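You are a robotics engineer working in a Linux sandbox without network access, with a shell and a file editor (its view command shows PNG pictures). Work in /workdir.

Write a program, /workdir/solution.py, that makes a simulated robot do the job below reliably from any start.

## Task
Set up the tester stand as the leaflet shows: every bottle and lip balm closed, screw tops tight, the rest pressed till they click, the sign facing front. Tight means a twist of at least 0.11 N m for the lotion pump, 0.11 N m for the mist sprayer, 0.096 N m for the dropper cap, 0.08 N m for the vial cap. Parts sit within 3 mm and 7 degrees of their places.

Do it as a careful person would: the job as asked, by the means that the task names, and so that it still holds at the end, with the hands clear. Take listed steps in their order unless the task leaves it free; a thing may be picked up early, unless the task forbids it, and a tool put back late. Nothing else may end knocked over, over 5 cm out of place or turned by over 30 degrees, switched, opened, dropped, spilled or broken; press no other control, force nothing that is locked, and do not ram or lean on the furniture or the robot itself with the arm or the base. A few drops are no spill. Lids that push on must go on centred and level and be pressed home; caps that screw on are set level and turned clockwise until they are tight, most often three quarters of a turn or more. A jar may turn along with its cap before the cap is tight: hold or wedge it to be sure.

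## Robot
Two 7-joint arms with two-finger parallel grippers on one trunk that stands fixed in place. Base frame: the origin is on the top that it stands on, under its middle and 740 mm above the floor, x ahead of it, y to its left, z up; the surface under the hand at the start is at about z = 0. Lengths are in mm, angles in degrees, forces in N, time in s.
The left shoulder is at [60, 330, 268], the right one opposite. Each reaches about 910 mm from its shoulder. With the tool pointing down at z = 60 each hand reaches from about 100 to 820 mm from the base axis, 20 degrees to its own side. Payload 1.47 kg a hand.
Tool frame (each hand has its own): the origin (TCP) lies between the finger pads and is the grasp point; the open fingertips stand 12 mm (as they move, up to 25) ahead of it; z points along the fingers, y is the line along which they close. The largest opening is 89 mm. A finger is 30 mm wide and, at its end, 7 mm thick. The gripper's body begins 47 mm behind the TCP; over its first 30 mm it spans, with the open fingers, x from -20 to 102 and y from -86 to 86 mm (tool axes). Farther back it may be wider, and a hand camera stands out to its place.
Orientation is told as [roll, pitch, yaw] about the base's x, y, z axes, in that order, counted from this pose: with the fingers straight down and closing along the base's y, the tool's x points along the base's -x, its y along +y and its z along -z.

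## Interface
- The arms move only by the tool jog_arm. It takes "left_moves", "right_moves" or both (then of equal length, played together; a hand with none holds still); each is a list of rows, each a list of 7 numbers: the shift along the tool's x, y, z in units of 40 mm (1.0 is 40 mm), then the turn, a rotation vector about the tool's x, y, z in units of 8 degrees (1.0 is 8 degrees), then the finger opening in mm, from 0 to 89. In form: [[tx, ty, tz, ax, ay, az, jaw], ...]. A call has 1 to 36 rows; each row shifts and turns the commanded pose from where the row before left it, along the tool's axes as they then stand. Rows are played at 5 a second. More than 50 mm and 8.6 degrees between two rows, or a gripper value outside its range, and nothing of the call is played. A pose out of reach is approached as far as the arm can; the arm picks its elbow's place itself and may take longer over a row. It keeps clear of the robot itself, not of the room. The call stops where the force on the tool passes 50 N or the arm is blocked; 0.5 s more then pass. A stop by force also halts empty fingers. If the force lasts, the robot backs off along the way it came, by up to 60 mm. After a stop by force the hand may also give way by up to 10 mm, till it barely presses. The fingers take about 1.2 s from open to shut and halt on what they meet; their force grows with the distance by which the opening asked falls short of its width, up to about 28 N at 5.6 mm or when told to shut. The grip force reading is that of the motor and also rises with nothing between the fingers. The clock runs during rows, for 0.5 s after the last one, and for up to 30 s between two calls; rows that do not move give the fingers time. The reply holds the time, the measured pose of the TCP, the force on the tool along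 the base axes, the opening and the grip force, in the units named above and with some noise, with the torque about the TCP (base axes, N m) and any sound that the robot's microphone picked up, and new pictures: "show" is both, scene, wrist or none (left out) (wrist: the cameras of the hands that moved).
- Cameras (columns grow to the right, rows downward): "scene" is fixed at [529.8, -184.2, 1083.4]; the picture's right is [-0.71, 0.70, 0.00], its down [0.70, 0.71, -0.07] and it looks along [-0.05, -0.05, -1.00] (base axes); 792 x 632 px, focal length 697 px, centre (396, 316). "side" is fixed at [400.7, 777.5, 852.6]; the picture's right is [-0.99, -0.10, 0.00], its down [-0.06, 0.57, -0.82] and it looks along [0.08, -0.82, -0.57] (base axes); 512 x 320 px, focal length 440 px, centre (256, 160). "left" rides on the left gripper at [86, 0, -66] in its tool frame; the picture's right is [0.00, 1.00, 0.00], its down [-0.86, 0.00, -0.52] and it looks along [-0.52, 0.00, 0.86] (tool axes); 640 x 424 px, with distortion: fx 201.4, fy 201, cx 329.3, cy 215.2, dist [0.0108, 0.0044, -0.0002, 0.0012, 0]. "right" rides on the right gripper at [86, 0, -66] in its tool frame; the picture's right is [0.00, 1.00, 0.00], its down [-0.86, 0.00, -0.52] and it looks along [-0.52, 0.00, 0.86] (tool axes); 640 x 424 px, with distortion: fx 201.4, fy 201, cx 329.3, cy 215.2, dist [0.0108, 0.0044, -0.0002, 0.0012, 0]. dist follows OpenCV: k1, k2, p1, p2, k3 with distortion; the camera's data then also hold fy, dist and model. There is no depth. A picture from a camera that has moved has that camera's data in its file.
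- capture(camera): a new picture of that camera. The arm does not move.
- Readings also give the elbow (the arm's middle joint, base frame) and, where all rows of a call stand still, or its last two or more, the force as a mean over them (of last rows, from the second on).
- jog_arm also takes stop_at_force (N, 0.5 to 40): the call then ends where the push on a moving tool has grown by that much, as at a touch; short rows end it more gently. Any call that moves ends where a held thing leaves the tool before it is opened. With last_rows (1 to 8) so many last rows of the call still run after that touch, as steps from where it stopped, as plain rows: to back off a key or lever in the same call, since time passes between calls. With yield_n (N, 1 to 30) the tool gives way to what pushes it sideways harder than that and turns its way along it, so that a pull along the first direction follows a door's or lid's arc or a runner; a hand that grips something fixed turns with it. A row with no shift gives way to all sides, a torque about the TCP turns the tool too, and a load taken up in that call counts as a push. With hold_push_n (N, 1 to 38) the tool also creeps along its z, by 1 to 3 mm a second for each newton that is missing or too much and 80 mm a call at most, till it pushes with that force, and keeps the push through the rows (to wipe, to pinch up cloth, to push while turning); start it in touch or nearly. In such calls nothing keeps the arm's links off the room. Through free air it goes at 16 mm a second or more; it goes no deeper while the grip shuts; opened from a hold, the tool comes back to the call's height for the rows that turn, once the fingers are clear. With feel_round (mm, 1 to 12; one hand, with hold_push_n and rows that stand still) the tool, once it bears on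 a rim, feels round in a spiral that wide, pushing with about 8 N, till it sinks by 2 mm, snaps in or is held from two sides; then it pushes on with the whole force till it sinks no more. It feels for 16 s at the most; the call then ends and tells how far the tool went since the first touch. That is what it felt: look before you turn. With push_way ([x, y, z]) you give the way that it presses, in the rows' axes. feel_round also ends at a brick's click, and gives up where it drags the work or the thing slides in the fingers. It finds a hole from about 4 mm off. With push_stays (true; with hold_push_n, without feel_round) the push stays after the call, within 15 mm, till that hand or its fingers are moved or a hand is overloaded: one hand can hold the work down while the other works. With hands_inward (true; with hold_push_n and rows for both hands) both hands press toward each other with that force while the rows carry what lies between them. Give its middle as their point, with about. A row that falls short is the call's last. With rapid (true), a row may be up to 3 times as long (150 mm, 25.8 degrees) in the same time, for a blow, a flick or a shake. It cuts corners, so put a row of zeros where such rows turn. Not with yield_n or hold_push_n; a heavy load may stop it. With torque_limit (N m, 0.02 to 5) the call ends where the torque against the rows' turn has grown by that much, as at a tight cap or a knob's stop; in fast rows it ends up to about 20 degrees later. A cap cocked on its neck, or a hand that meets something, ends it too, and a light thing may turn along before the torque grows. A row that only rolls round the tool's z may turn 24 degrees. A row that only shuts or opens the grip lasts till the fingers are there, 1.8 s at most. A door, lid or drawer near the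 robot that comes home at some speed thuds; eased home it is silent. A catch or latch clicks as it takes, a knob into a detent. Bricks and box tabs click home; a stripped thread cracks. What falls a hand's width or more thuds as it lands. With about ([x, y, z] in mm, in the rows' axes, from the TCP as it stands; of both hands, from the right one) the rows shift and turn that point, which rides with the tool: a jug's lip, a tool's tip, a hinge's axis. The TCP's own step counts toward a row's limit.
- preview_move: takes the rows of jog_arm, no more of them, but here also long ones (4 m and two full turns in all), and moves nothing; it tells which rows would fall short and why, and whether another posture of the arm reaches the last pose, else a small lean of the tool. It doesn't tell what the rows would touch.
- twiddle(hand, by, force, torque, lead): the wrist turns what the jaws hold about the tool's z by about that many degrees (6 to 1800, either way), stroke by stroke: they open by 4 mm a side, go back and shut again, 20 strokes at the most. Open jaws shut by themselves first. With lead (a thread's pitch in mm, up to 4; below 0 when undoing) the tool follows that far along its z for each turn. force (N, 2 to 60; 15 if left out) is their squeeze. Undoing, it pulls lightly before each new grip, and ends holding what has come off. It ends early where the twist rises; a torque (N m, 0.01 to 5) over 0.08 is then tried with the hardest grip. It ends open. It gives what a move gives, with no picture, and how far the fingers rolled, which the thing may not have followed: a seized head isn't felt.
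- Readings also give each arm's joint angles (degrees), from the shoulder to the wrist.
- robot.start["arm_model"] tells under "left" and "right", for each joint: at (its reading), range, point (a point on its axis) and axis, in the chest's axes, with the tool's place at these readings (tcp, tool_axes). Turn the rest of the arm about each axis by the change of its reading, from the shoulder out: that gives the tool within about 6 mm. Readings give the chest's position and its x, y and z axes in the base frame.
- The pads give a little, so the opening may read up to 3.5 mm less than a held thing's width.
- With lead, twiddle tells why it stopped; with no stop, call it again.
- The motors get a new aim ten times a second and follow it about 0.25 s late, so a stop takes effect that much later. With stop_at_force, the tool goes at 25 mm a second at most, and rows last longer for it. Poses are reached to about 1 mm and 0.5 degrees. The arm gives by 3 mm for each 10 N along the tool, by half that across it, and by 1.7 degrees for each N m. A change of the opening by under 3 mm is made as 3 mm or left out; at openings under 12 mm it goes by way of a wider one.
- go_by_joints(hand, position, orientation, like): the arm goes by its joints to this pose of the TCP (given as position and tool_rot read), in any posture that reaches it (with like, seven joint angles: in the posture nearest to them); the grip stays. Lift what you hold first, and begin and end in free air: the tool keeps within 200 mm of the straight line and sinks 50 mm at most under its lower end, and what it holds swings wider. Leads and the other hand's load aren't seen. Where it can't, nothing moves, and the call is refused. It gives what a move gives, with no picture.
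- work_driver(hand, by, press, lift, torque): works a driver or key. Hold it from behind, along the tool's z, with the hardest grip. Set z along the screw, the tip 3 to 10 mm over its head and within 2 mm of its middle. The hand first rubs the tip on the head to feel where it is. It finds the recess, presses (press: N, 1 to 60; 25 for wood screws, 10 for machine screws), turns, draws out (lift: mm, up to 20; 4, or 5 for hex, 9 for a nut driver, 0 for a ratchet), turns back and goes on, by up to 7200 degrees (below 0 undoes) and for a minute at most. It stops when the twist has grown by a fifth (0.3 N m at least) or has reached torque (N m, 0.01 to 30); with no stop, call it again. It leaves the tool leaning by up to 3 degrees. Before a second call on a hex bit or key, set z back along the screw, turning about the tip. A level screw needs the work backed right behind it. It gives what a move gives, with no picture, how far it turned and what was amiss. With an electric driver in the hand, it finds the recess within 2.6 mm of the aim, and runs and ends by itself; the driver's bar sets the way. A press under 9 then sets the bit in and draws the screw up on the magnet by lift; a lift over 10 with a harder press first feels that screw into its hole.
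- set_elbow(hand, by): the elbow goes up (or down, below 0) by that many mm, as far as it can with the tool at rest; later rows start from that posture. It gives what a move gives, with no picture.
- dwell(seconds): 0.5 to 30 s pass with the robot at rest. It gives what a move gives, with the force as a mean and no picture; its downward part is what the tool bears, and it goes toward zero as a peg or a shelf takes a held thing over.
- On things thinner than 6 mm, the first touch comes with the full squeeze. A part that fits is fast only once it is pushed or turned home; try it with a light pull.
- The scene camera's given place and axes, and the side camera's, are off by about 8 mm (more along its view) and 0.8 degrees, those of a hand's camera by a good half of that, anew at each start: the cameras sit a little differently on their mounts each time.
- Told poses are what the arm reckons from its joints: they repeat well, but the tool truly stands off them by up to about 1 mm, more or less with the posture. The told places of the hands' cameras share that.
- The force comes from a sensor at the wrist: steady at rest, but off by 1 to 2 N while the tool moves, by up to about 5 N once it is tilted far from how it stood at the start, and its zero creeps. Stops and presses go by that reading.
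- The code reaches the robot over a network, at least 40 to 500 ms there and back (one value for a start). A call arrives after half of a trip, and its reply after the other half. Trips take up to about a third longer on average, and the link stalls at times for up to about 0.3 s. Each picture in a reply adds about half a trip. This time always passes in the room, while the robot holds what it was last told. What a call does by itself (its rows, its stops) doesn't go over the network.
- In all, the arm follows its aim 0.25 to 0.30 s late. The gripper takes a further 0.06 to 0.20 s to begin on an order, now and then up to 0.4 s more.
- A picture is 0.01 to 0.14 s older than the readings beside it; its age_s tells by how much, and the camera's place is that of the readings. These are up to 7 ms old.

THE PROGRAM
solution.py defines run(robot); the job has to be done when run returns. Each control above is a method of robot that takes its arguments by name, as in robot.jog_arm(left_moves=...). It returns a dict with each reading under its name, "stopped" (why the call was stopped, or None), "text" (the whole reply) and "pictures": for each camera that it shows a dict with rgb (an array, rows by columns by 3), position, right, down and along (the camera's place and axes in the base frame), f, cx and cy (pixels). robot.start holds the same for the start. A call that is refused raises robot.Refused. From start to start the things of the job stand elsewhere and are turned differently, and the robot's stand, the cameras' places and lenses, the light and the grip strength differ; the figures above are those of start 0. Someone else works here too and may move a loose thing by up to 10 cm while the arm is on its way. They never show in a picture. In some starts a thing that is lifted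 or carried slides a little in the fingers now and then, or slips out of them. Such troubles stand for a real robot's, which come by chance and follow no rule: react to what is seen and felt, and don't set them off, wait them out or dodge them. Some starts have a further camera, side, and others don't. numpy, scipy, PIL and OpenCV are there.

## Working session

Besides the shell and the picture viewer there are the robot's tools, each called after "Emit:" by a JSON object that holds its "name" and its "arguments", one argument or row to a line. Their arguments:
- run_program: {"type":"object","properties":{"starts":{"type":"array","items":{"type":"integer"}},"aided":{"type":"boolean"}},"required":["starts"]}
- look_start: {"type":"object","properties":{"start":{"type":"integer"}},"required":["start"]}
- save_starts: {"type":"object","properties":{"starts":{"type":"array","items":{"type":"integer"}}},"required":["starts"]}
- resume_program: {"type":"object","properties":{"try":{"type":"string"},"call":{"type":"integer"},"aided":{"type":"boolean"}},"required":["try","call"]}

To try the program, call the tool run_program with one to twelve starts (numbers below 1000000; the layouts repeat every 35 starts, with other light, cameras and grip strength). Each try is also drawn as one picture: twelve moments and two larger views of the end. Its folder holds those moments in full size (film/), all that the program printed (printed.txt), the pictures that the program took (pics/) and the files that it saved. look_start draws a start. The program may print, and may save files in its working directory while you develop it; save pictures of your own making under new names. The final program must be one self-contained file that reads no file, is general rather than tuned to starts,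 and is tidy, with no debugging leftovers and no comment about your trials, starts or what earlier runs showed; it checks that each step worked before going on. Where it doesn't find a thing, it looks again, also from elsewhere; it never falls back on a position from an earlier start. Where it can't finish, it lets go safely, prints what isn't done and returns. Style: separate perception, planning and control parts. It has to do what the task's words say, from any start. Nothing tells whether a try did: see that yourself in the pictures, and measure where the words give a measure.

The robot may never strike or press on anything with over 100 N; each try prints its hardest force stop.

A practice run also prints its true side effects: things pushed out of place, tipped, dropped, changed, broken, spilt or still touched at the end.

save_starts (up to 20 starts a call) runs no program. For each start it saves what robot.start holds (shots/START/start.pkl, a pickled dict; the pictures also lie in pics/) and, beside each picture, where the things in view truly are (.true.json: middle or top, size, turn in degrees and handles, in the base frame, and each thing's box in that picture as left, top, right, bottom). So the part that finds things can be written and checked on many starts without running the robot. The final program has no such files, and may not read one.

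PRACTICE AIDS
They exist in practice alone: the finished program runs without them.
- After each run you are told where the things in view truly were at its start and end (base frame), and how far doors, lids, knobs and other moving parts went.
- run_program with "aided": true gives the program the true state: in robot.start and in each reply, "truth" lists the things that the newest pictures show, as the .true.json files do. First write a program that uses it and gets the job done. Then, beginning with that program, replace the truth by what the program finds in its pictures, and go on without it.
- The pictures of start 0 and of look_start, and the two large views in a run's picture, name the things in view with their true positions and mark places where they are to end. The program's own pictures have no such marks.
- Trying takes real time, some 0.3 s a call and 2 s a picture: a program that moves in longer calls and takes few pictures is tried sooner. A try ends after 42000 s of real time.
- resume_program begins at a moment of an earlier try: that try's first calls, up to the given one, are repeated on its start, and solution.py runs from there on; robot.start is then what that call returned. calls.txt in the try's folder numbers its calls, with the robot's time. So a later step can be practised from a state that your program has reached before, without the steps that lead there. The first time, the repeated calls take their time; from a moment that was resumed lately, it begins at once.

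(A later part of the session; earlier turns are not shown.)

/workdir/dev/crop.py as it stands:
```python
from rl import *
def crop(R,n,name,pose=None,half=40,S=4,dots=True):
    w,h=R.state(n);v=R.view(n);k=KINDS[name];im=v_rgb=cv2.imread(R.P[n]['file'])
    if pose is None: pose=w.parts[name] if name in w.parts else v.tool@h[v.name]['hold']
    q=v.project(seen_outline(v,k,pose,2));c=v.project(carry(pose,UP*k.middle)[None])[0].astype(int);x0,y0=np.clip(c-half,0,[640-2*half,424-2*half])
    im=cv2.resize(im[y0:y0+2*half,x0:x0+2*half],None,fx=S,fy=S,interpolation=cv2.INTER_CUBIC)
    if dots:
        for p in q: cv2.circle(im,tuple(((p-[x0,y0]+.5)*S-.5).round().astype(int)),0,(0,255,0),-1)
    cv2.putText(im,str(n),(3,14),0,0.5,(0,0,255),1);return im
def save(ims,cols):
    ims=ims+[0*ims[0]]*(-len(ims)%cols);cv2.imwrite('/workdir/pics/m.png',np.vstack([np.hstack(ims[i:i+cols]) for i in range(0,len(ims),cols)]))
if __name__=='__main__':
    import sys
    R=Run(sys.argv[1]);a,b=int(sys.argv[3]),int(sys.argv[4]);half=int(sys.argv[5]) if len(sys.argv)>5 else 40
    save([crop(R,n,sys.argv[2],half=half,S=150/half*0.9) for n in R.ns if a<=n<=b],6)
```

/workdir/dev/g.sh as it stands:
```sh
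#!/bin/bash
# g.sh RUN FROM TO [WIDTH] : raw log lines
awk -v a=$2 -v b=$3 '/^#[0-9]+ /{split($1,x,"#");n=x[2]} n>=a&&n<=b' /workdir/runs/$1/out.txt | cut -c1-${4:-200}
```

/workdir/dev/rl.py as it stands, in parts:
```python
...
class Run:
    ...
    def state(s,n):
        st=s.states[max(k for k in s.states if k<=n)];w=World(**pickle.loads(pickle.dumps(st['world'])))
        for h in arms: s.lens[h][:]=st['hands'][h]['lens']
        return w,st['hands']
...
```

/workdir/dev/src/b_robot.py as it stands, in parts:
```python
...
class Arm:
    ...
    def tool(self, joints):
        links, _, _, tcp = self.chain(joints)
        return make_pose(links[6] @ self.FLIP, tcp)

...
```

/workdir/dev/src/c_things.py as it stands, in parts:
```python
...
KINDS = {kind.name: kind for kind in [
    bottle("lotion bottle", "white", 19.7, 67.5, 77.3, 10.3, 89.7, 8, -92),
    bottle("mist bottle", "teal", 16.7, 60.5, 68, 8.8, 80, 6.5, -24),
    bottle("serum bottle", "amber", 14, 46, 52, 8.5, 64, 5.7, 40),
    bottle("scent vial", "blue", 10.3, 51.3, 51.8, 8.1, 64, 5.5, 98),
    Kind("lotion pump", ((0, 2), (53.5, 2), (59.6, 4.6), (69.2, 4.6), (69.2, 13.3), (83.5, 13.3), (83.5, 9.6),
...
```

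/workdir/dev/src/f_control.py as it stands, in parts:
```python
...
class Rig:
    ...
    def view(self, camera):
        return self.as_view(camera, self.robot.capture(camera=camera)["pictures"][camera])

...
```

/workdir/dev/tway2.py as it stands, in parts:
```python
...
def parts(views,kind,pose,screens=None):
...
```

View /workdir/pics/m.png

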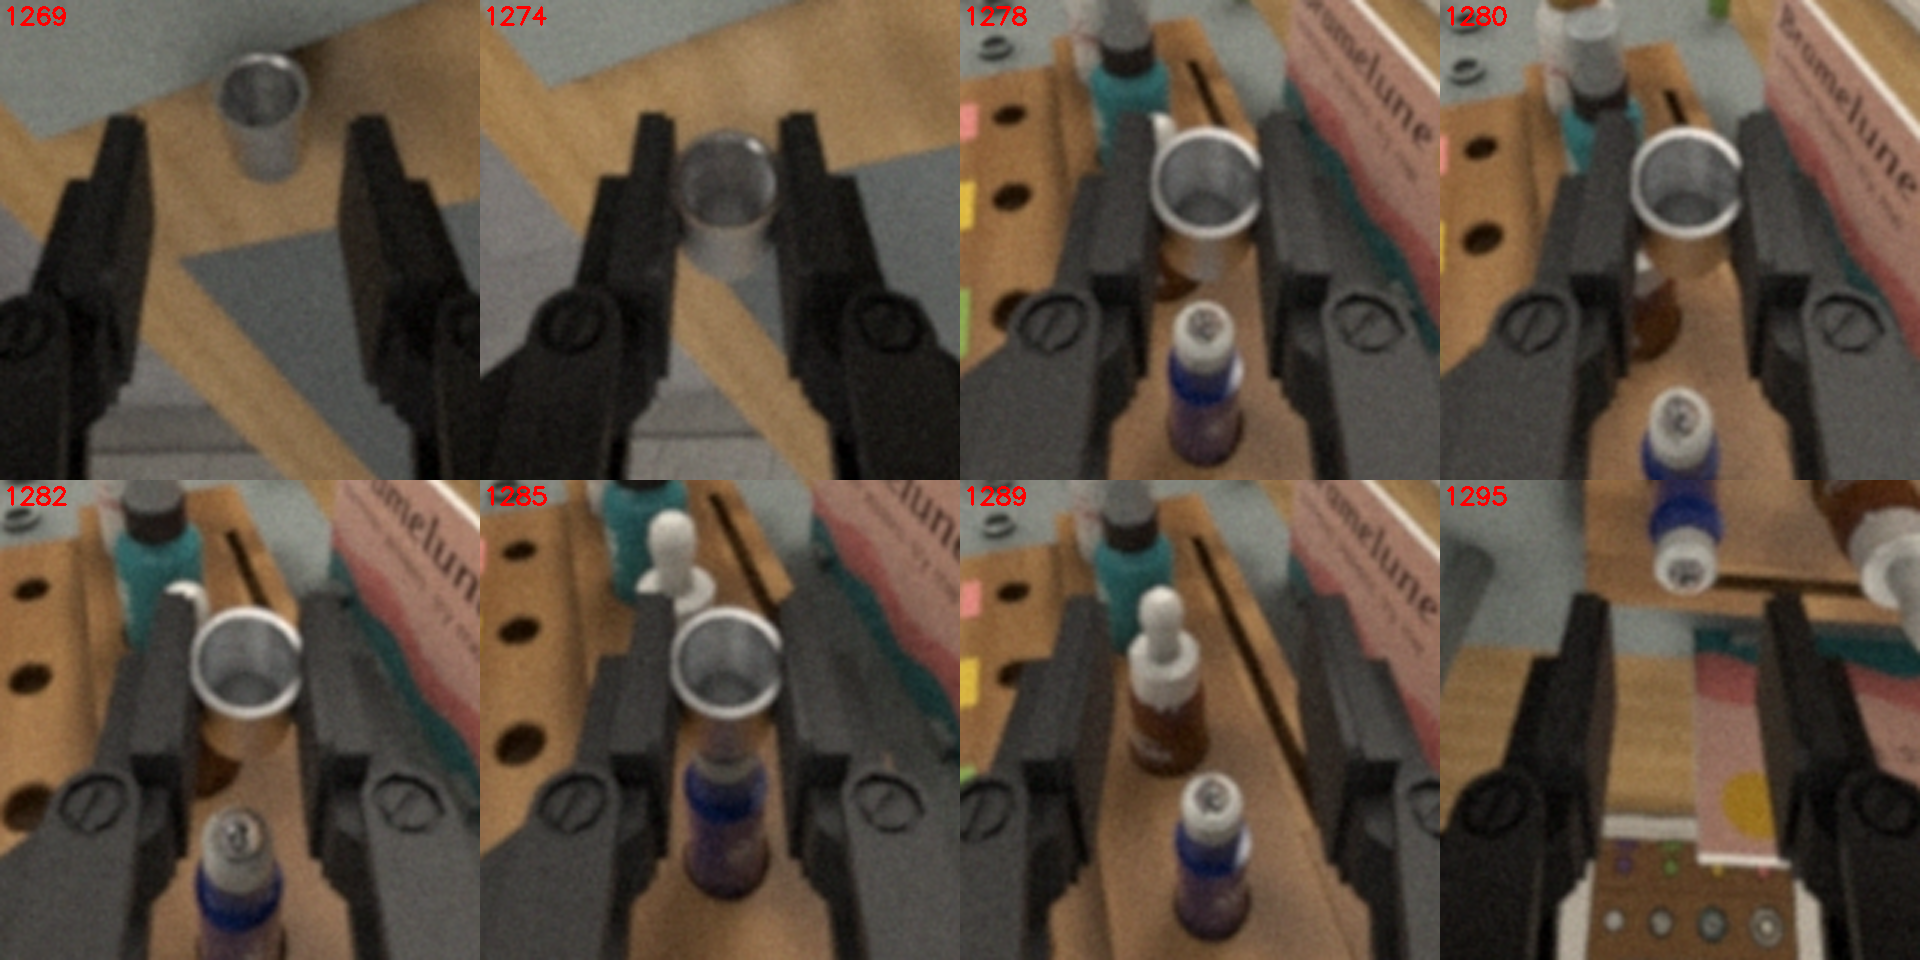

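```bash
cd /workdir/dev; cat src/c_things.py | sed -n 1,200p
```

```text
from b_robot import *
# ======================================================================================================================
# MODELS: the things. The stand's frame has its origin on the bench under the stand's middle, x along the rows of holes
# from the lotion's end, and y towards the back.
# ======================================================================================================================

MAT, MAT_TOP = (-360.0, 360.0, -180.0, 140.0), 8.0
STAND_HALF_LENGTH, STAND_HALF_DEPTH, STAND_STEP, LOW_TOP, HIGH_TOP = 130.0, 75.2, -15.2, 30.0, 50.0
BACK_ROW, FRONT_ROW, SLOT_ROW = 16.4, -43.6, 60.5
SLOT_HALF_LENGTH, SLOT_HALF_WIDTH = 86.0, 3.7
POSTS = [(186, 89.7, 8.2, 5.3, 95), (252, 89.7, 8.2, 5.3, 82), (318.2, 89.7, 8.2, 5.3, 66), (295.2, 21.6, 8.2, 5.3, 20),
         (-185, -55.3, 11.8, 9.1, 16), (-245, -55.3, 11.8, 9.1, 16), (-185, 11.8, 14, 11.2, 16),
         (-245, 11.8, 11.8, 9.1, 16), (-305, 11.8, 11.8, 9.1, 16)]                      # x, y, radius, bore, top
MAT_PRINT = (258.0, 328.0, -175.0, -154.0)
# From the robot's base, along the stand's axes: the robot's mat, and the bench from its two near edges as far as parts
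# are looked for.
ROBOT_MAT, BENCH = (-168.0, 500.0, -305.0, 77.0), (-1105.0, -60.0, -358.0, 200.0)
WALL = 515.0                                     # y of the pin board behind the bench
LEAFLET_WIDTH, LEAFLET_HEIGHT, LEAFLET_SLOPE = 420.0, 297.0, 60.0


@dataclass(frozen=True, eq=False)
class Kind:
    """A part. Its own frame has the origin at its foot and z along its axis."""

    name: str
    profile: tuple                               # (z, radius) from foot to top
    paints: tuple                                # (z up to which it holds, paint) from foot to top
    band: tuple                                  # the z range that the fingers close on
    reach: float                                 # the lowest z that the fingers may reach while it is set in place
    home: tuple                                  # where its foot belongs, in the stand's frame
    on: str = ""                                 # the part that it closes
    travel: float = 0.0                          # how far it is screwed or pressed down from where it first rests
    twist: float = 0.0                           # N m that make it tight; 0 if it has no thread
    mouth: tuple = ()                            # (z, radius) of its opening
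    rings: tuple = ()                            # (z, radius) of further circles that show as edges
    length: float = 0.0                          # only for the flat sign: its extent along x

    @cached_property
    def height(self):
        return self.profile[-1][0]

    @cached_property
    def middle(self):
        return float(np.mean(self.band))

    @cached_property
    def width(self):
        return 2 * float(np.interp(self.middle, *np.transpose(self.profile)))

    @cached_property
    def short(self):
        """Whether it is about as long as it is wide, so that it is hard to tell which way it points."""
        return self.height < 35

    @cached_property
    def clear(self):
        return self.paints[-1][1] == "clear"

    @cached_property
    def is_cap(self):
        """Whether it is a plain cup that shows a mouth at its foot."""
        return self.mouth[:1] == (0,)

    @cached_property
    def stands(self):
        """Whether it can stand on its foot without a holder."""
        return self.profile[0][1] > 5

    @cached_property
    def flanks(self):
        """(slant of its axis, height of its middle) for each way in which it can lie on level ground."""
        corners, found = np.array(self.profile, float), []
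        while len(corners) > 1:
            slopes = azimuth(corners[1:] - corners[0])
            end = 1 + np.flatnonzero(slopes > slopes.max() - 0.01)[-1]
            side, slope = corners[end] - corners[0], slopes.max()
            if np.linalg.norm(side) > 4.5:
                found.append((90 - slope, (corners[0] - [self.middle, 0]) @ direction(slope + 90)[:2]))
            corners = corners[end:]
        return found

    @cached_property
    def rims(self):
        """(z, radius) of the circles at which the profile has a sharp corner, or a ring shows for another reason."""
        corners = np.array([(self.profile[0][0], 0), *self.profile, (self.height, 0)], float)
        sharp = angle_between(*[np.diff(corners, axis=0)[part] for part in (slice(None, -1), slice(1, None))]) > 50
        return [corner for corner in corners[1:-1][sharp] if corner[1] > 4] + list(self.rings)

    @lru_cache(maxsize=None)
    def skin(self, spacing, slimmer=0.0):
        if self.length:
            half = max(self.width / 2 - slimmer, 0.1)
            return box(-self.length / 2, self.length / 2, -half, half, 0, self.height, spacing)
        return lathe([(z, max(radius - slimmer, 1.0)) for z, radius in self.profile], spacing)


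def bottle(name, paint, radius, shoulder, neck_start, neck, height, bore, across):
    bulge = (0.3 * shoulder + 0.7 * neck_start, 0.75 * radius + 0.25 * neck)
    profile = ((0, radius - 0.6), (4, radius), (shoulder, radius), bulge, (neck_start, neck), (height, neck))
    return Kind(name, profile, ((height, paint),), (shoulder - 22, shoulder), 22, (across, BACK_ROW, 34),
                mouth=(height, bore))


COLOURS = ("pink", "yellow", "green", "purple")
KINDS = {kind.name: kind for kind in [
    bottle("lotion bottle", "white", 19.7, 67.5, 77.3, 10.3, 89.7, 8, -92),
    bottle("mist bottle", "teal", 16.7, 60.5, 68, 8.8, 80, 6.5, -24),
    bottle("serum bottle", "amber", 14, 46, 52, 8.5, 64, 5.7, 40),
    bottle("scent vial", "blue", 10.3, 51.3, 51.8, 8.1, 64, 5.5, 98),
    Kind("lotion pump", ((0, 2), (53.5, 2), (59.6, 4.6), (69.2, 4.6), (69.2, 13.3), (83.5, 13.3), (83.5, 9.6),
                         (92.5, 9.6), (92.5, 3), (94.5, 3), (94.5, 7.6), (106.2, 7.6)),
         ((69.1, "white"), (94, "gold"), (106.2, "white")), (70, 83.5), 67, (-92, BACK_ROW, 43.5), "lotion bottle",
         6.2, 0.11),
    Kind("mist sprayer", ((0, 2), (43.4, 2), (49.3, 4.2), (59.6, 4.2), (59.6, 11.8), (73.5, 11.8), (73.5, 8.2),
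                          (81.5, 8.2), (81.5, 3.3), (84.8, 3.3), (84.8, 5.8), (96.6, 5.8)),
         ((59.5, "white"), (96.6, "black")), (60, 73.5), 55, (-24, BACK_ROW, 43.7), "mist bottle", 6.2, 0.11),
    Kind("dropper cap", ((0, 1.1), (7.2, 2.9), (44.8, 2.9), (44.8, 11.4), (58.4, 11.4), (58.4, 5.6), (67, 5.6),
                         (73.7, 6.6), (81, 6.6), (84.2, 3.8)), ((44.7, "clear"), (84.2, "white")),
         (45, 58.4), 42, (40, BACK_ROW, 43), "serum bottle", 6.2, 0.096, rings=((84.2, 3.8),)),
    Kind("roller insert", ((0, 5), (7.7, 5.3), (7.7, 7.5), (14.8, 7.5), (17.5, 4.5), (17.8, 3.6), (21, 1.5)),
         ((17.8, "white"), (21, "silver")), (7.7, 14.8), 7, (98, BACK_ROW, 90.2), "scent vial", 1.1,
         rings=((14.8, 7.5), (16.9, 4.3))),
    Kind("wide cover", ((0, 12.3), (25, 12.3), (26.9, 11.8)), ((26.9, "clear"),),
         (2, 25), 2, (-92, BACK_ROW, 127.5), "lotion pump", 1.2),
    Kind("slim cover", ((0, 10.85), (25, 10.85), (26.9, 10.3)), ((26.9, "clear"),),
         (2, 25), 2, (-24, BACK_ROW, 117.6), "mist sprayer", 1.1),
    Kind("vial cap", ((0, 10.3), (29, 10.3)), ((29, "silver"),),
         (2, 29), 2, (98, BACK_ROW, 86.5), "roller insert", 6.2, 0.08, mouth=(0, 8.2), rings=((0, 8.2),)),
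    *[Kind(f"{colour} tube", ((0, 7.6), (1.2, 8.4), (46.7, 8.4), (46.7, 6.8), (59, 6.8), (60, 6)),
           ((0.5, colour), (7.5, "white"), (59.1, colour), (60, "white")), (25, 46.7), 20,
           (-90 + 60 * i, FRONT_ROW, 16), rings=((7.6, 8.4), (59, 6.8))) for i, colour in enumerate(COLOURS)],
    *[Kind(f"{colour} cap", ((0, 8.65), (17, 8.65)), ((17, colour),),
           (2, 17), 2, (-90 + 60 * i, FRONT_ROW, 62.7), f"{colour} tube", 1.2, mouth=(0, 7), rings=((0, 7),))
      for i, colour in enumerate(COLOURS)],
    Kind("sign", ((0, 2), (110, 2)), ((110, "pink"),), (85, 110), 60, (0, SLOT_ROW, 34), length=170),
]}                                               # in the leaflet's order
COVERS = ("wide cover", "slim cover")
HOLES = {"lotion bottle": 21.0, "mist bottle": 18.0, "serum bottle": 15.0, "scent vial": 11.3,
         **{f"{colour} tube": 9.3 for colour in COLOURS}}                                # radius, by what stands in it


@lru_cache(maxsize=None)
def stack(name, raised=0.0):
    """A part in its place, or raised above it, as one body with all that it sits on. The part's own foot is its origin."""
    kind = KINDS[name]
    if not kind.on:
        return kind
    base = stack(kind.on)
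    below = np.array(base.profile) - [kind.home[2] + raised - KINDS[kind.on].home[2], 0]
    skirt = next(i for i, (z, radius) in enumerate(kind.profile) if radius >= np.interp(z + 0.01, *below.T) - 1)
    cut = kind.profile[skirt][0] - 0.01
    profile = [*map(tuple, below[below[:, 0] < cut]), (cut, np.interp(cut, *below.T)), *kind.profile[skirt:]]
    return replace(kind, profile=tuple(profile), rings=tuple(ring for ring in kind.rings if ring[0] > cut + 1))


@dataclass
class World:
    """What is known: the poses of the stand, the leaflet (the middle of its lower edge) and the parts."""

    stand: np.ndarray
    leaflet: np.ndarray = None
    parts: dict = field(default_factory=dict)
    seated: set = field(default_factory=set)     # the parts that sit in the stand
    closed: set = field(default_factory=set)     # those of them that are screwed tight or pressed home
    missing: set = field(default_factory=set)    # the parts that were not seen where they were thought to be

    def home(self, name):
        """Where a part belongs: on the part that it closes if that is seated, else by the stand's measures."""
        kind = KINDS[name]
        if kind.on in self.seated:
            return shifted(self.parts[kind.on], UP * (kind.home[2] - KINDS[kind.on].home[2]))
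        return self.stand @ upright(kind.home)

    def middle(self, name):
        return carry(self.parts[name], UP * KINDS[name].middle)

    def others(self, *names):
        return [(name, pose) for name, pose in self.parts.items() if name not in names]

    def swap(self, a, b):
        """Notes that two parts were taken for each other."""
        self.parts = {{a: b, b: a}.get(name, name): pose for name, pose in self.parts.items()}
        self.missing = {{a: b, b: a}.get(name, name) for name in self.missing}

    def shut_off(self, point):
        """Whether a point lies inside the stand, under the leaflet or off the bench."""
        areas = [(self.stand if point[2] < LOW_TOP else None,
                  (-STAND_HALF_LENGTH, STAND_HALF_LENGTH, -STAND_HALF_DEPTH, STAND_HALF_DEPTH)),
                 (self.leaflet, (-LEAFLET_WIDTH / 2, LEAFLET_WIDTH / 2, 0, LEAFLET_HEIGHT))]
        return (any(outside(carry(np.linalg.inv(pose), point), area) < 2 for pose, area in areas if pose is not None)
                or outside(point @ self.stand[:3, :3], BENCH) > 4)

    def ground(self, points):
        """Height of the mat or the bench under points."""
        return self.stand[2, 3] + MAT_TOP * (outside(carry(np.linalg.inv(self.stand), points), MAT) < 0)
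```

```bash
cd /workdir/dev; sed -i 's/cv2.circle(im,tuple(((p-\[x0,y0\]+.5)\*S-.5).round().astype(int)),0,(0,255,0),-1)/cv2.circle(im,tuple(((p-[x0,y0]+.5)*S-.5).round().astype(int)),1,(0,255,0),-1)/' crop.py; python - <<'E'
from crop import *
R=Run('034_start29')
ns=[n for n in R.ns if 1250<=n<=1286];print(ns)
ims=[]
for n in ns:
    w,h=R.state(n+1) if n in(1262,1285) else R.state(n)
    k=KINDS['vial cap'];v=R.view(n)
    pose=w.parts['vial cap'] if 'vial cap' in w.parts else v.tool@h['right']['hold']
    ims.append(crop(R,n,'vial cap',pose,half=40,S=4.5))
save(ims,5)
E
./g.sh 034_start29 1249 1276 160
```

```text
[1252, 1254, 1256, 1258, 1260, 1262, 1267, 1269, 1274, 1278, 1280, 1282, 1285]
#1249 2029s R jog2  p[518.6,-362.3,218.6] r[0,0,70] F[0.7,-0.1,-0.4] M[0.020,0.120,0.010] w0.0 g22 
STEP vial cap
#1250 2031s R jog1  p[518.6,-362.4,219.0] r[0,0,70] F[0.7,-0.2,-0.2] M[0.030,0.120,0.000] w56.0 g0 
#1251 2033s R go_by_j dq1 q[56,21,-7,100,-6,77,156]  p[397.3,22.7,162.8] r[-0,19,75] F[0.7,-0.2,-0.4] M[0.020,0.110,-0.020] w56.0 g0 
#1252 pic right
#1253 2035s R go_by_j dq5 q[65,10,4,117,-20,64,125]  p[284.9,79.7,161.8] r[0,19,135] F[0.7,0.3,-0.6] M[-0.060,0.090,-0.030] w56.0 g0 
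#1254 pic right
#1255 2037s R go_by_j dq1 q[83,-16,-21,144,-30,56,112]  p[283.4,-43.5,162.4] r[0,19,150] F[0.7,0.0,-0.7] M[-0.030,0.090,-0.010] w56.0 g0 
#1256 pic right
#1257 2041s R go_by_j dq3 q[79,7,-27,139,14,33,115]  p[323.2,8.4,73.4] r[0,-5,105] F[0.4,-0.1,-0.4] M[0.020,0.060,0.010] w56.0 g0 
#1258 pic right
#1259 2044s R go_by_j dq4 q[73,9,-22,134,10,42,28]  p[319.8,4.3,73.3] r[-0,-5,-165] F[0.7,-0.2,-0.2] M[0.040,0.100,0.000] w56.0 g0 
#1260 pic right
#1261 2047s R go_by_j dq5 q[75,9,-22,135,-1,40,-51]  p[324.4,1.4,73.1] r[-0,-5,-75] F[0.7,-0.3,-0.5] M[0.030,0.120,0.000] w56.0 g0 
#1262 pic right
LOCATE vial cap {'wide cover'} [ 373.5 -100.7   10.2] [ 0.  -4.4 -0.1] h-78 t90
PLAN vial cap 7.2 right span21 [-19.9   0.   23.3] (-212, -5, 39, 4.1) (-195, 85, 39, 0.9)
#1263 2052s R jog1  p[324.4,1.7,73.8] r[-0,-5,-75] F[0.7,-0.3,-0.4] M[0.040,0.100,0.000] w39.2 g0 
#1264 2054s R go_by_j dq2 q[70,6,-18,139,-4,34,3]  p[326.2,-1.0,74.4] r[4,1,-127] F[0.8,-0.2,-0.5] M[0.030,0.110,0.010] w39.2 g0 
#1265 2056s R go_by_j dq5 q[72,2,-20,146,-10,24,92]  p[324.3,-4.6,77.3] r[-8,5,148] F[0.7,-0.1,-0.5] M[0.010,0.100,0.030] w39.2 g0 
#1266 2058s R go_by_j dq6 q[71,-1,-19,150,-12,19,139]  p[320.4,-5.5,81.5] r[-12,-5,103] F[0.5,0.0,-0.6] M[0.000,0.070,0.030] w39.2 g0 
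#1267 pic right
SIGHT vial cap 0.58 0.56 n91 d0.53 [0.8 0.1 0. ]
#1268 2059s R jog1  p[320.8,-4.9,59.5] r[-12,-5,104] F[0.7,0.0,-0.2] M[0.000,0.100,0.030] w39.2 g0 
#1269 pic right
SIGHT vial cap 0.61 0.58 n98 d0.51 [0.2 0.5 0. ]
#1270 2062s R jog5 {'stop_at_force': 4.0} p[321.0,-4.1,42.7] r[-12,-5,107] F[0.7,-0.2,-0.5] M[0.040,0.090,0.030] w39.2 g0 
#1271 2063s R jog3 {'stop_at_force': 4.0} p[321.6,-5.0,31.2] r[-12,-5,107] F[0.8,-0.1,-0.5] M[0.020,0.120,0.030] w39.2 g0 
#1272 2064s R jog1  p[319.4,-4.0,31.5] r[-12,-5,107] F[-3.3,1.0,1.0] M[0.030,0.170,-0.040] w21.2 g28 
#1273 2066s R jog2  p[322.0,-5.4,81.3] r[-12,-5,107] F[0.7,0.0,-0.7] M[0.020,0.090,0.020] w21.2 g28 
#1274 pic right
HOLD 0.65 n69 d0.76 [-0.3  0.1 -0.4] 0.2
#1275 2068s R go_by_j dq2 q[67,9,-21,136,-52,68,153]  p[421.8,-195.4,118.8] r[-13,53,102] F[0.4,0.7,-1.5] M[-0.210,-0.040,-0.070] w21.2 g28 
#1276 2070s R go_by_j dq0 q[68,13,-24,131,-67,86,159]  p[475.6,-240.6,205.3] r[-53,71,64] F[-0.1,1.0,-1.8] M[-0.250,-0.110,-0.040] w21.2 g28 
```

View /workdir/pics/m.png

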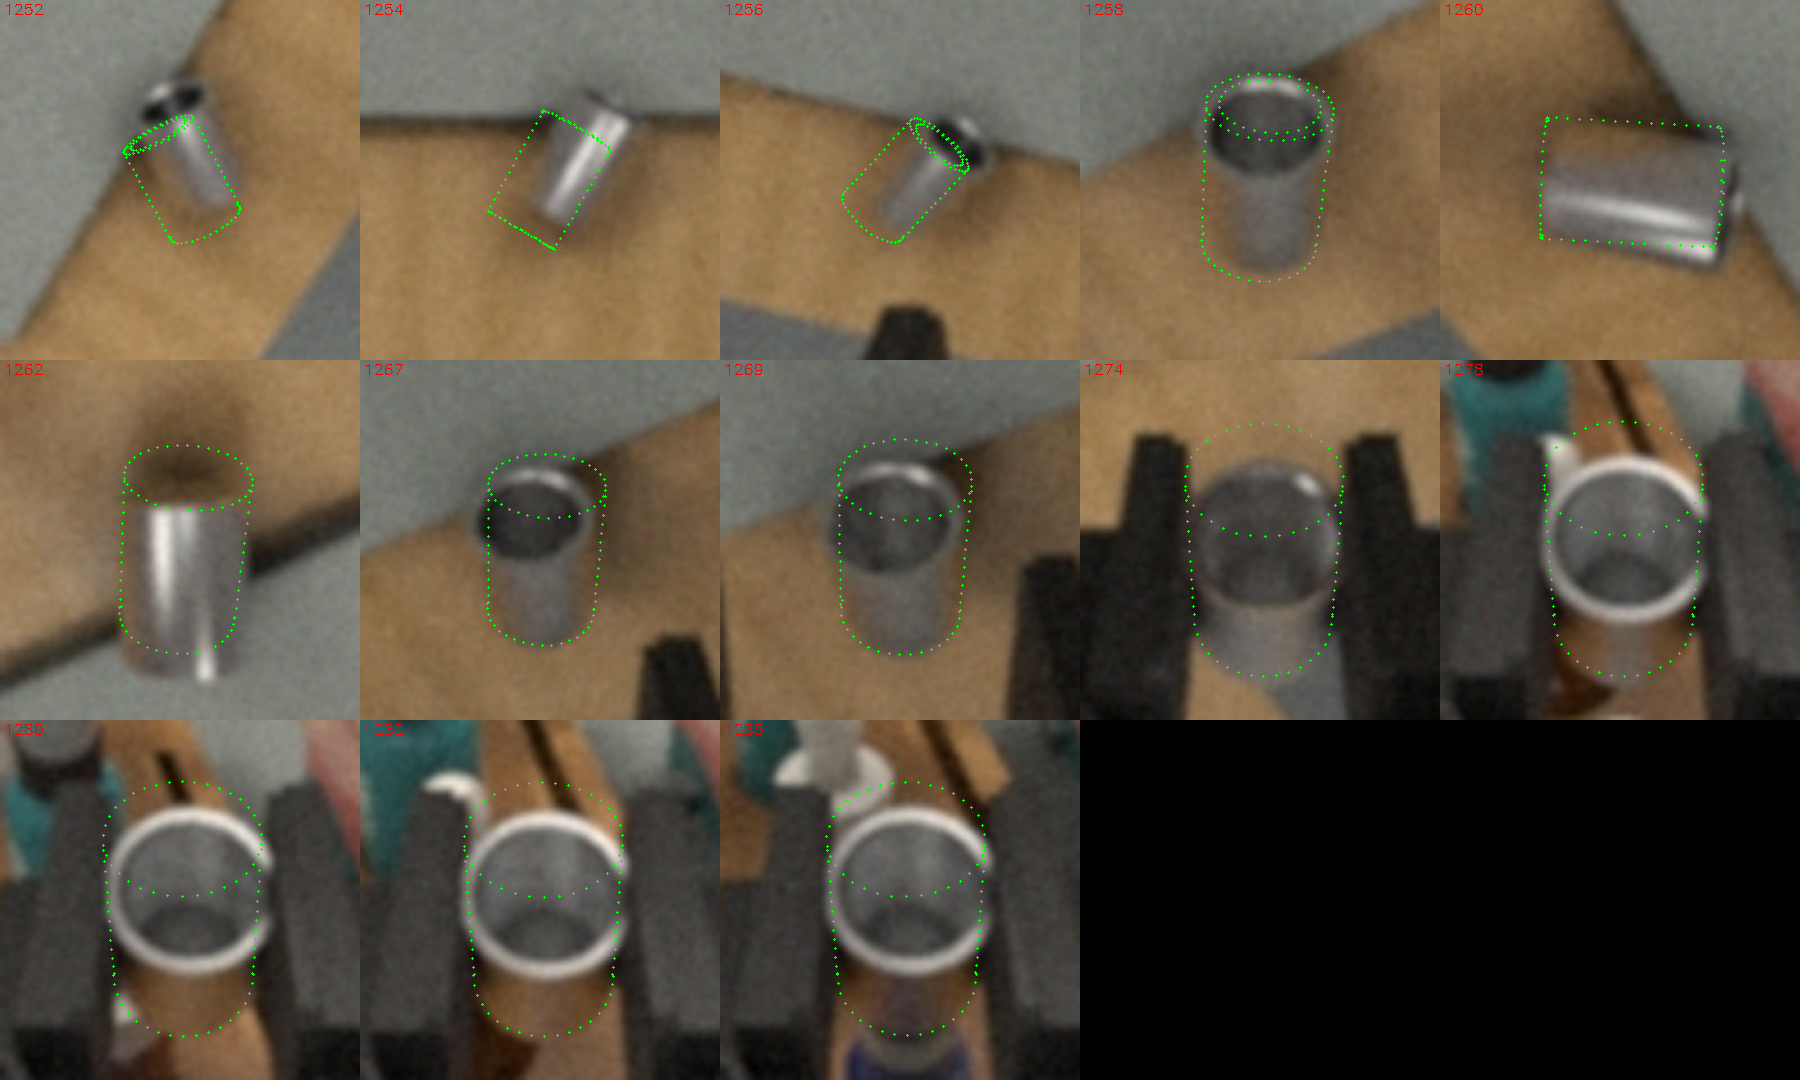

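```bash
cd /workdir/dev; ./g.sh 034_start26 1196 1218 170; ./g.sh 034_start26 551 590 170
```

```text
#1196 1874s R jog2  p[565.7,-322.8,162.5] r[0,0,40] F[0.7,0.1,-0.7] M[0.010,0.150,-0.040] w0.0 g23 
STEP green cap
#1197 1875s R jog1  p[566.1,-322.8,162.6] r[0,0,40] F[0.8,0.3,-0.4] M[-0.020,0.170,-0.050] w56.4 g0 
#1198 1876s R go_by_j dq6 q[-17,-2,24,114,-12,42,139]  p[624.5,-286.0,321.0] r[-27,-10,58] F[0.4,0.1,-0.4] M[0.000,0.050,-0.070] w56.4 g0 
#1199 1878s R go_by_j dq1 q[-5,-6,34,150,-14,49,144]  p[347.1,-222.7,72.5] r[0,19,75] F[0.8,0.1,-0.4] M[-0.010,0.170,-0.090] w56.4 g0 
#1200 pic right
#1201 1880s R go_by_j dq1 q[45,30,-11,117,-12,81,158]  p[360.4,-199.6,41.0] r[8,49,66] F[0.2,0.8,-0.5] M[-0.060,0.100,-0.050] w56.4 g0 
#1202 1881s R go_by_j dq0 q[53,35,-18,112,-12,85,160]  p[368.3,-201.4,45.2] r[-0,55,60] F[0.4,0.0,-0.4] M[-0.010,0.090,-0.090] w56.4 g0 
#1203 pic right
#1204 1882s R go_by_j dq1 q[69,25,-20,130,-26,73,156]  p[340.1,-193.9,44.7] r[0,55,90] F[0.6,0.1,-0.5] M[-0.040,0.080,-0.130] w56.4 g0 
#1205 pic right
LOCATE green cap set() [187.1  63.4  18. ] [-1.3  4.9  0. ] h-87 t0
PLAN green cap 6.8 right span17 [14.5 -0.  27.6] (-85, -25, 35, 2.5) (-95, -25, 35, 0.9)
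#1206 1885s R jog1  p[340.6,-193.7,44.6] r[0,55,90] F[0.9,0.5,-0.4] M[-0.050,0.120,-0.150] w35.2 g0 
#1207 1886s R jog1  p[340.6,-194.2,59.6] r[0,55,90] F[0.4,0.3,-0.5] M[-0.070,0.070,-0.100] w35.2 g0 
#1208 1888s R go_by_j dq4 q[64,6,-26,134,-23,75,77]  p[349.0,-220.7,111.9] r[41,9,157] F[0.8,0.2,-0.3] M[-0.020,0.140,-0.130] w35.2 g0 
#1209 1891s R go_by_j dq1 q[65,-12,-40,140,-18,74,-13]  p[338.3,-246.6,147.2] r[0,-25,-130] F[1.0,0.5,-0.3] M[-0.060,0.190,-0.080] w35.2 g0 
#1210 pic right
SIGHT green cap 0.98 0.98 n62 d0.49 [-0.3  0.6  0. ]
#1211 1892s R jog3  p[338.0,-245.5,67.9] r[0,-25,-130] F[0.7,0.1,-0.2] M[0.010,0.130,-0.080] w35.2 g0 
#1212 pic right
SIGHT green cap 0.94 0.93 n86 d0.44 [-0.2  0.2  0.1]
#1213 1894s R jog5 {'stop_at_force': 4.0} p[337.0,-245.7,50.7] r[-0,-25,-130] F[0.6,0.3,-0.3] M[-0.020,0.130,-0.060] w35.2 g0 
#1214 1895s R jog3 {'stop_at_force': 4.0} p[337.2,-245.4,39.4] r[-0,-25,-130] F[0.7,0.5,-0.4] M[-0.040,0.150,-0.060] w35.2 g0 
#1215 1897s R jog1  p[337.2,-245.3,39.3] r[0,-25,-130] F[0.3,0.4,-0.6] M[-0.060,0.110,-0.110] w19.2 g28 
#1216 1898s R jog1  p[337.2,-245.3,39.3] r[0,-25,-130] F[0.7,0.4,-0.3] M[-0.050,0.150,-0.070] w35.2 g0 
Trouble: the fingers closed to 19 mm where the green cap should be.
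#1217 1899s R jog4  p[337.0,-246.0,148.0] r[0,-25,-130] F[0.8,0.2,-0.7] M[-0.020,0.180,-0.080] w35.2 g0 
STEP green cap
#1218 1900s R jog1  p[337.0,-245.9,147.9] r[0,-25,-130] F[0.8,0.2,-0.8] M[-0.030,0.190,-0.080] w56.0 g0 
#551 889s R go_by_j dq7 q[108,9,-131,110,10,86,-161]  p[452.8,-451.6,298.9] r[0,10,-45] F[0.1,-0.5,-0.6] M[0.080,0.020,-0.020] w55.6 g0 
PLAN slim cover 22.0 right span22 [10.3  0.  33.6] (18, 40, 40, 12.3) (-275, -50, 40, 1.9)
#552 892s R jog1  p[451.9,-452.7,299.3] r[0,10,-45] F[0.0,-0.5,-0.9] M[0.080,0.030,-0.030] w39.6 g0 
#553 894s R go_by_j dq2 q[106,10,-117,116,51,37,-103]  p[645.7,-360.6,355.6] r[34,31,-108] F[-0.1,-0.6,-0.7] M[0.060,-0.070,0.020] w39.6 g0 
#554 896s R go_by_j dq1 q[107,11,-105,123,90,-11,-44]  p[632.6,-418.9,368.7] r[-43,53,114] F[-0.4,-0.5,-0.5] M[0.010,-0.090,0.060] w39.6 g0 
#555 898s R go_by_j dq1 q[108,13,-93,130,129,-60,14]  p[407.1,-438.3,289.6] r[-54,11,26] F[-0.2,-0.8,-0.5] M[0.000,-0.040,0.030] w39.6 g0 
#556 899s R go_by_j dq0 q[108,12,-88,132,142,-78,34]  p[311.1,-408.2,285.5] r[-55,6,-1] F[0.3,-0.9,-0.5] M[0.000,0.030,-0.070] w39.6 g0 
#557 901s R go_by_j dq1 q[116,-39,-98,148,156,-56,65]  p[184.0,-276.5,83.1] r[-4,30,-22] F[0.0,-1.0,-0.7] M[0.150,0.050,-0.090] w39.6 g0 
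#558 902s R go_by_j dq1 q[118,-48,-100,151,159,-51,71]  p[143.1,-232.0,79.3] r[-0,40,-26] F[0.3,-1.0,-1.0] M[0.150,0.120,-0.090] w39.6 g0 
#559 pic right
SIGHT slim cover 0.95 0.95 n63 d0.39 [ 0.2  0.  -0. ]
#560 902s R jog1  p[144.5,-232.0,57.3] r[0,40,-26] F[0.1,-0.6,-0.8] M[0.110,0.080,-0.060] w39.6 g0 
#561 pic right
SIGHT slim cover 0.95 0.94 n71 d0.38 [-0.3 -0.   0.1]
#562 904s R jog5 {'stop_at_force': 4.0} p[144.4,-232.0,56.0] r[0,40,-26] F[0.3,-0.8,-0.7] M[0.120,0.090,-0.070] w39.6 g0 right hand out of reach, approached as far as the
#563 905s R jog8 {'stop_at_force': 4.0} p[144.4,-232.1,56.0] r[0,40,-26] F[0.3,-1.0,-1.0] M[0.150,0.100,-0.090] w39.6 g0 right hand out of reach, approached as far as the
#564 906s R jog1  p[144.4,-232.1,56.0] r[0,40,-26] F[0.3,-0.9,-1.3] M[0.140,0.140,-0.080] w0.0 g23 
#565 908s R jog1  p[144.4,-232.1,55.9] r[0,40,-26] F[0.4,-0.7,-0.9] M[0.110,0.110,-0.050] w40.0 g0 
Trouble: the fingers closed to 0 mm where the slim cover should be.
#566 909s R jog1  p[143.8,-232.3,79.1] r[-0,40,-26] F[0.3,-0.6,-0.9] M[0.110,0.110,-0.060] w40.0 g0 
STEP slim cover
#567 910s R jog1  p[143.7,-232.3,79.0] r[-0,40,-26] F[0.4,-0.8,-0.7] M[0.120,0.090,-0.070] w56.0 g0 
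#568 911s R jog2  p[143.7,-232.4,124.3] r[-0,40,-26] F[0.3,-0.9,-1.0] M[0.150,0.120,-0.070] w56.0 g0 
#569 914s R go_by_j dq2 q[100,-43,-56,105,151,-52,-14]  p[469.6,-183.7,411.2] r[-7,-49,62] F[0.1,-0.9,-0.9] M[0.160,-0.040,0.050] w56.0 g0 
#570 916s R go_by_j dq4 q[95,-40,-37,78,142,-48,-65]  p[476.2,-223.0,690.3] r[-82,-20,126] F[0.1,-0.9,-0.7] M[0.070,-0.070,0.100] w56.0 g0 
#571 918s R go_by_j dq3 q[107,-20,-84,111,105,15,-94]  p[668.9,-139.1,428.3] r[-75,54,144] F[-0.4,-0.8,-0.5] M[0.060,-0.070,0.030] w56.0 g0 
#572 919s R go_by_j dq1 q[111,-21,-93,118,94,25,-102]  p[649.0,-131.9,350.2] r[-59,63,170] F[-0.2,-1.0,-0.7] M[0.090,-0.050,0.050] w56.0 g0 
#573 921s R go_by_j dq2 q[117,-32,-91,131,44,45,-116]  p[436.5,-17.1,228.9] r[6,62,-69] F[0.3,-1.2,-0.9] M[0.200,0.040,-0.020] w56.0 g0 
#574 922s R go_by_j dq2 q[124,-40,-92,144,-4,69,-131]  p[212.2,-106.4,110.1] r[7,46,1] F[0.6,-1.0,-0.6] M[0.100,0.140,-0.110] w56.0 g0 
#575 924s R go_by_j dq0 q[127,-43,-92,150,-28,79,-140]  p[175.8,-199.2,67.4] r[0,43,30] F[0.4,-1.0,-0.7] M[0.080,0.090,-0.120] w56.0 g0 
#576 pic right
#577 925s R go_by_j dq1 q[129,-42,-77,159,-38,76,-148]  p[149.8,-191.2,59.4] r[-0,31,60] F[0.4,-0.4,-0.4] M[0.010,0.070,-0.060] w56.0 g0 
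#578 pic right
#579 926s R go_by_j dq0 q[127,-43,-91,150,-28,79,-140]  p[176.1,-199.5,68.0] r[0,43,30] F[-0.1,-1.0,-0.8] M[0.050,0.060,-0.100] w56.0 g0 
#580 pic right
LOCATE slim cover set() [349.2 196.6  11. ] [ 0.3 -0.1 -0. ] h-26 t90
#581 946s R go_by_j dq0 q[126,-40,-84,142,-12,87,-131]  p[182.2,-158.9,138.1] r[-5,48,12] F[0.4,-1.0,-1.0] M[0.060,0.130,-0.140] w56.0 g0 
#582 948s R go_by_j dq6 q[109,7,-130,111,10,85,-160]  p[450.0,-439.4,282.8] r[-1,12,-44] F[0.3,-0.8,-0.8] M[0.130,0.060,-0.020] w56.0 g0 
#583 949s R go_by_j dq7 q[107,9,-131,110,10,86,-161]  p[452.1,-452.2,299.1] r[0,10,-45] F[0.5,-0.5,-0.8] M[0.090,0.090,-0.010] w56.0 g0 
PLAN slim cover 21.3 right span22 [14.7 -0.  30.2] (19, 30, 34, 13.3) (-25, -60, 40, 1.3)
#584 952s R jog1  p[452.1,-452.1,299.1] r[0,10,-45] F[0.5,-0.7,-0.6] M[0.120,0.080,-0.020] w34.0 g0 
#585 954s R go_by_j dq2 q[99,12,-104,127,-36,44,-112]  p[551.7,-452.9,241.4] r[-18,-37,-41] F[0.1,-0.6,-0.5] M[0.020,0.000,0.000] w34.0 g0 
#586 955s R go_by_j dq3 q[92,10,-80,142,-83,11,-66]  p[528.2,-223.8,120.1] r[1,-40,-19] F[-0.2,-0.8,-0.3] M[0.060,-0.050,0.070] w34.0 g0 
#587 957s R go_by_j dq3 q[65,-9,-43,163,-119,-33,-4]  p[177.1,-73.2,113.9] r[28,22,-23] F[0.5,-1.1,-1.0] M[0.240,0.080,0.000] w34.0 g0 
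#588 959s R go_by_j dq2 q[60,8,-55,158,-152,-49,5]  p[141.9,-231.5,79.5] r[0,30,-26] F[0.3,-0.8,-0.7] M[0.130,0.070,-0.060] w34.0 g0 
#589 pic right
SIGHT slim cover 0.83 0.81 n67 d0.40 [-0.2  0.   0. ]
#590 960s R jog1  p[142.5,-230.9,56.7] r[-0,30,-26] F[0.3,-1.2,-0.6] M[0.160,0.100,-0.080] w34.0 g0 
```

```bash
cd /workdir/dev; python - <<'E'
from crop import *
R=Run('034_start26')
ims=[]
ns=[n for n in R.ns if 1196<=n<=1232];print(ns)
for n in ns[:6]:
    ims.append(crop(R,n,'green cap',half=60,S=2.6))
ns=[n for n in R.ns if 551<=n<=600];print(ns)
for n in ns[:12]:
    ims.append(crop(R,n,'slim cover',half=60,S=2.6))
save(ims,6)
E
```

```text
[1200, 1203, 1205, 1210, 1212, 1222, 1225, 1228]
[559, 561, 576, 578, 580, 589, 591]
```

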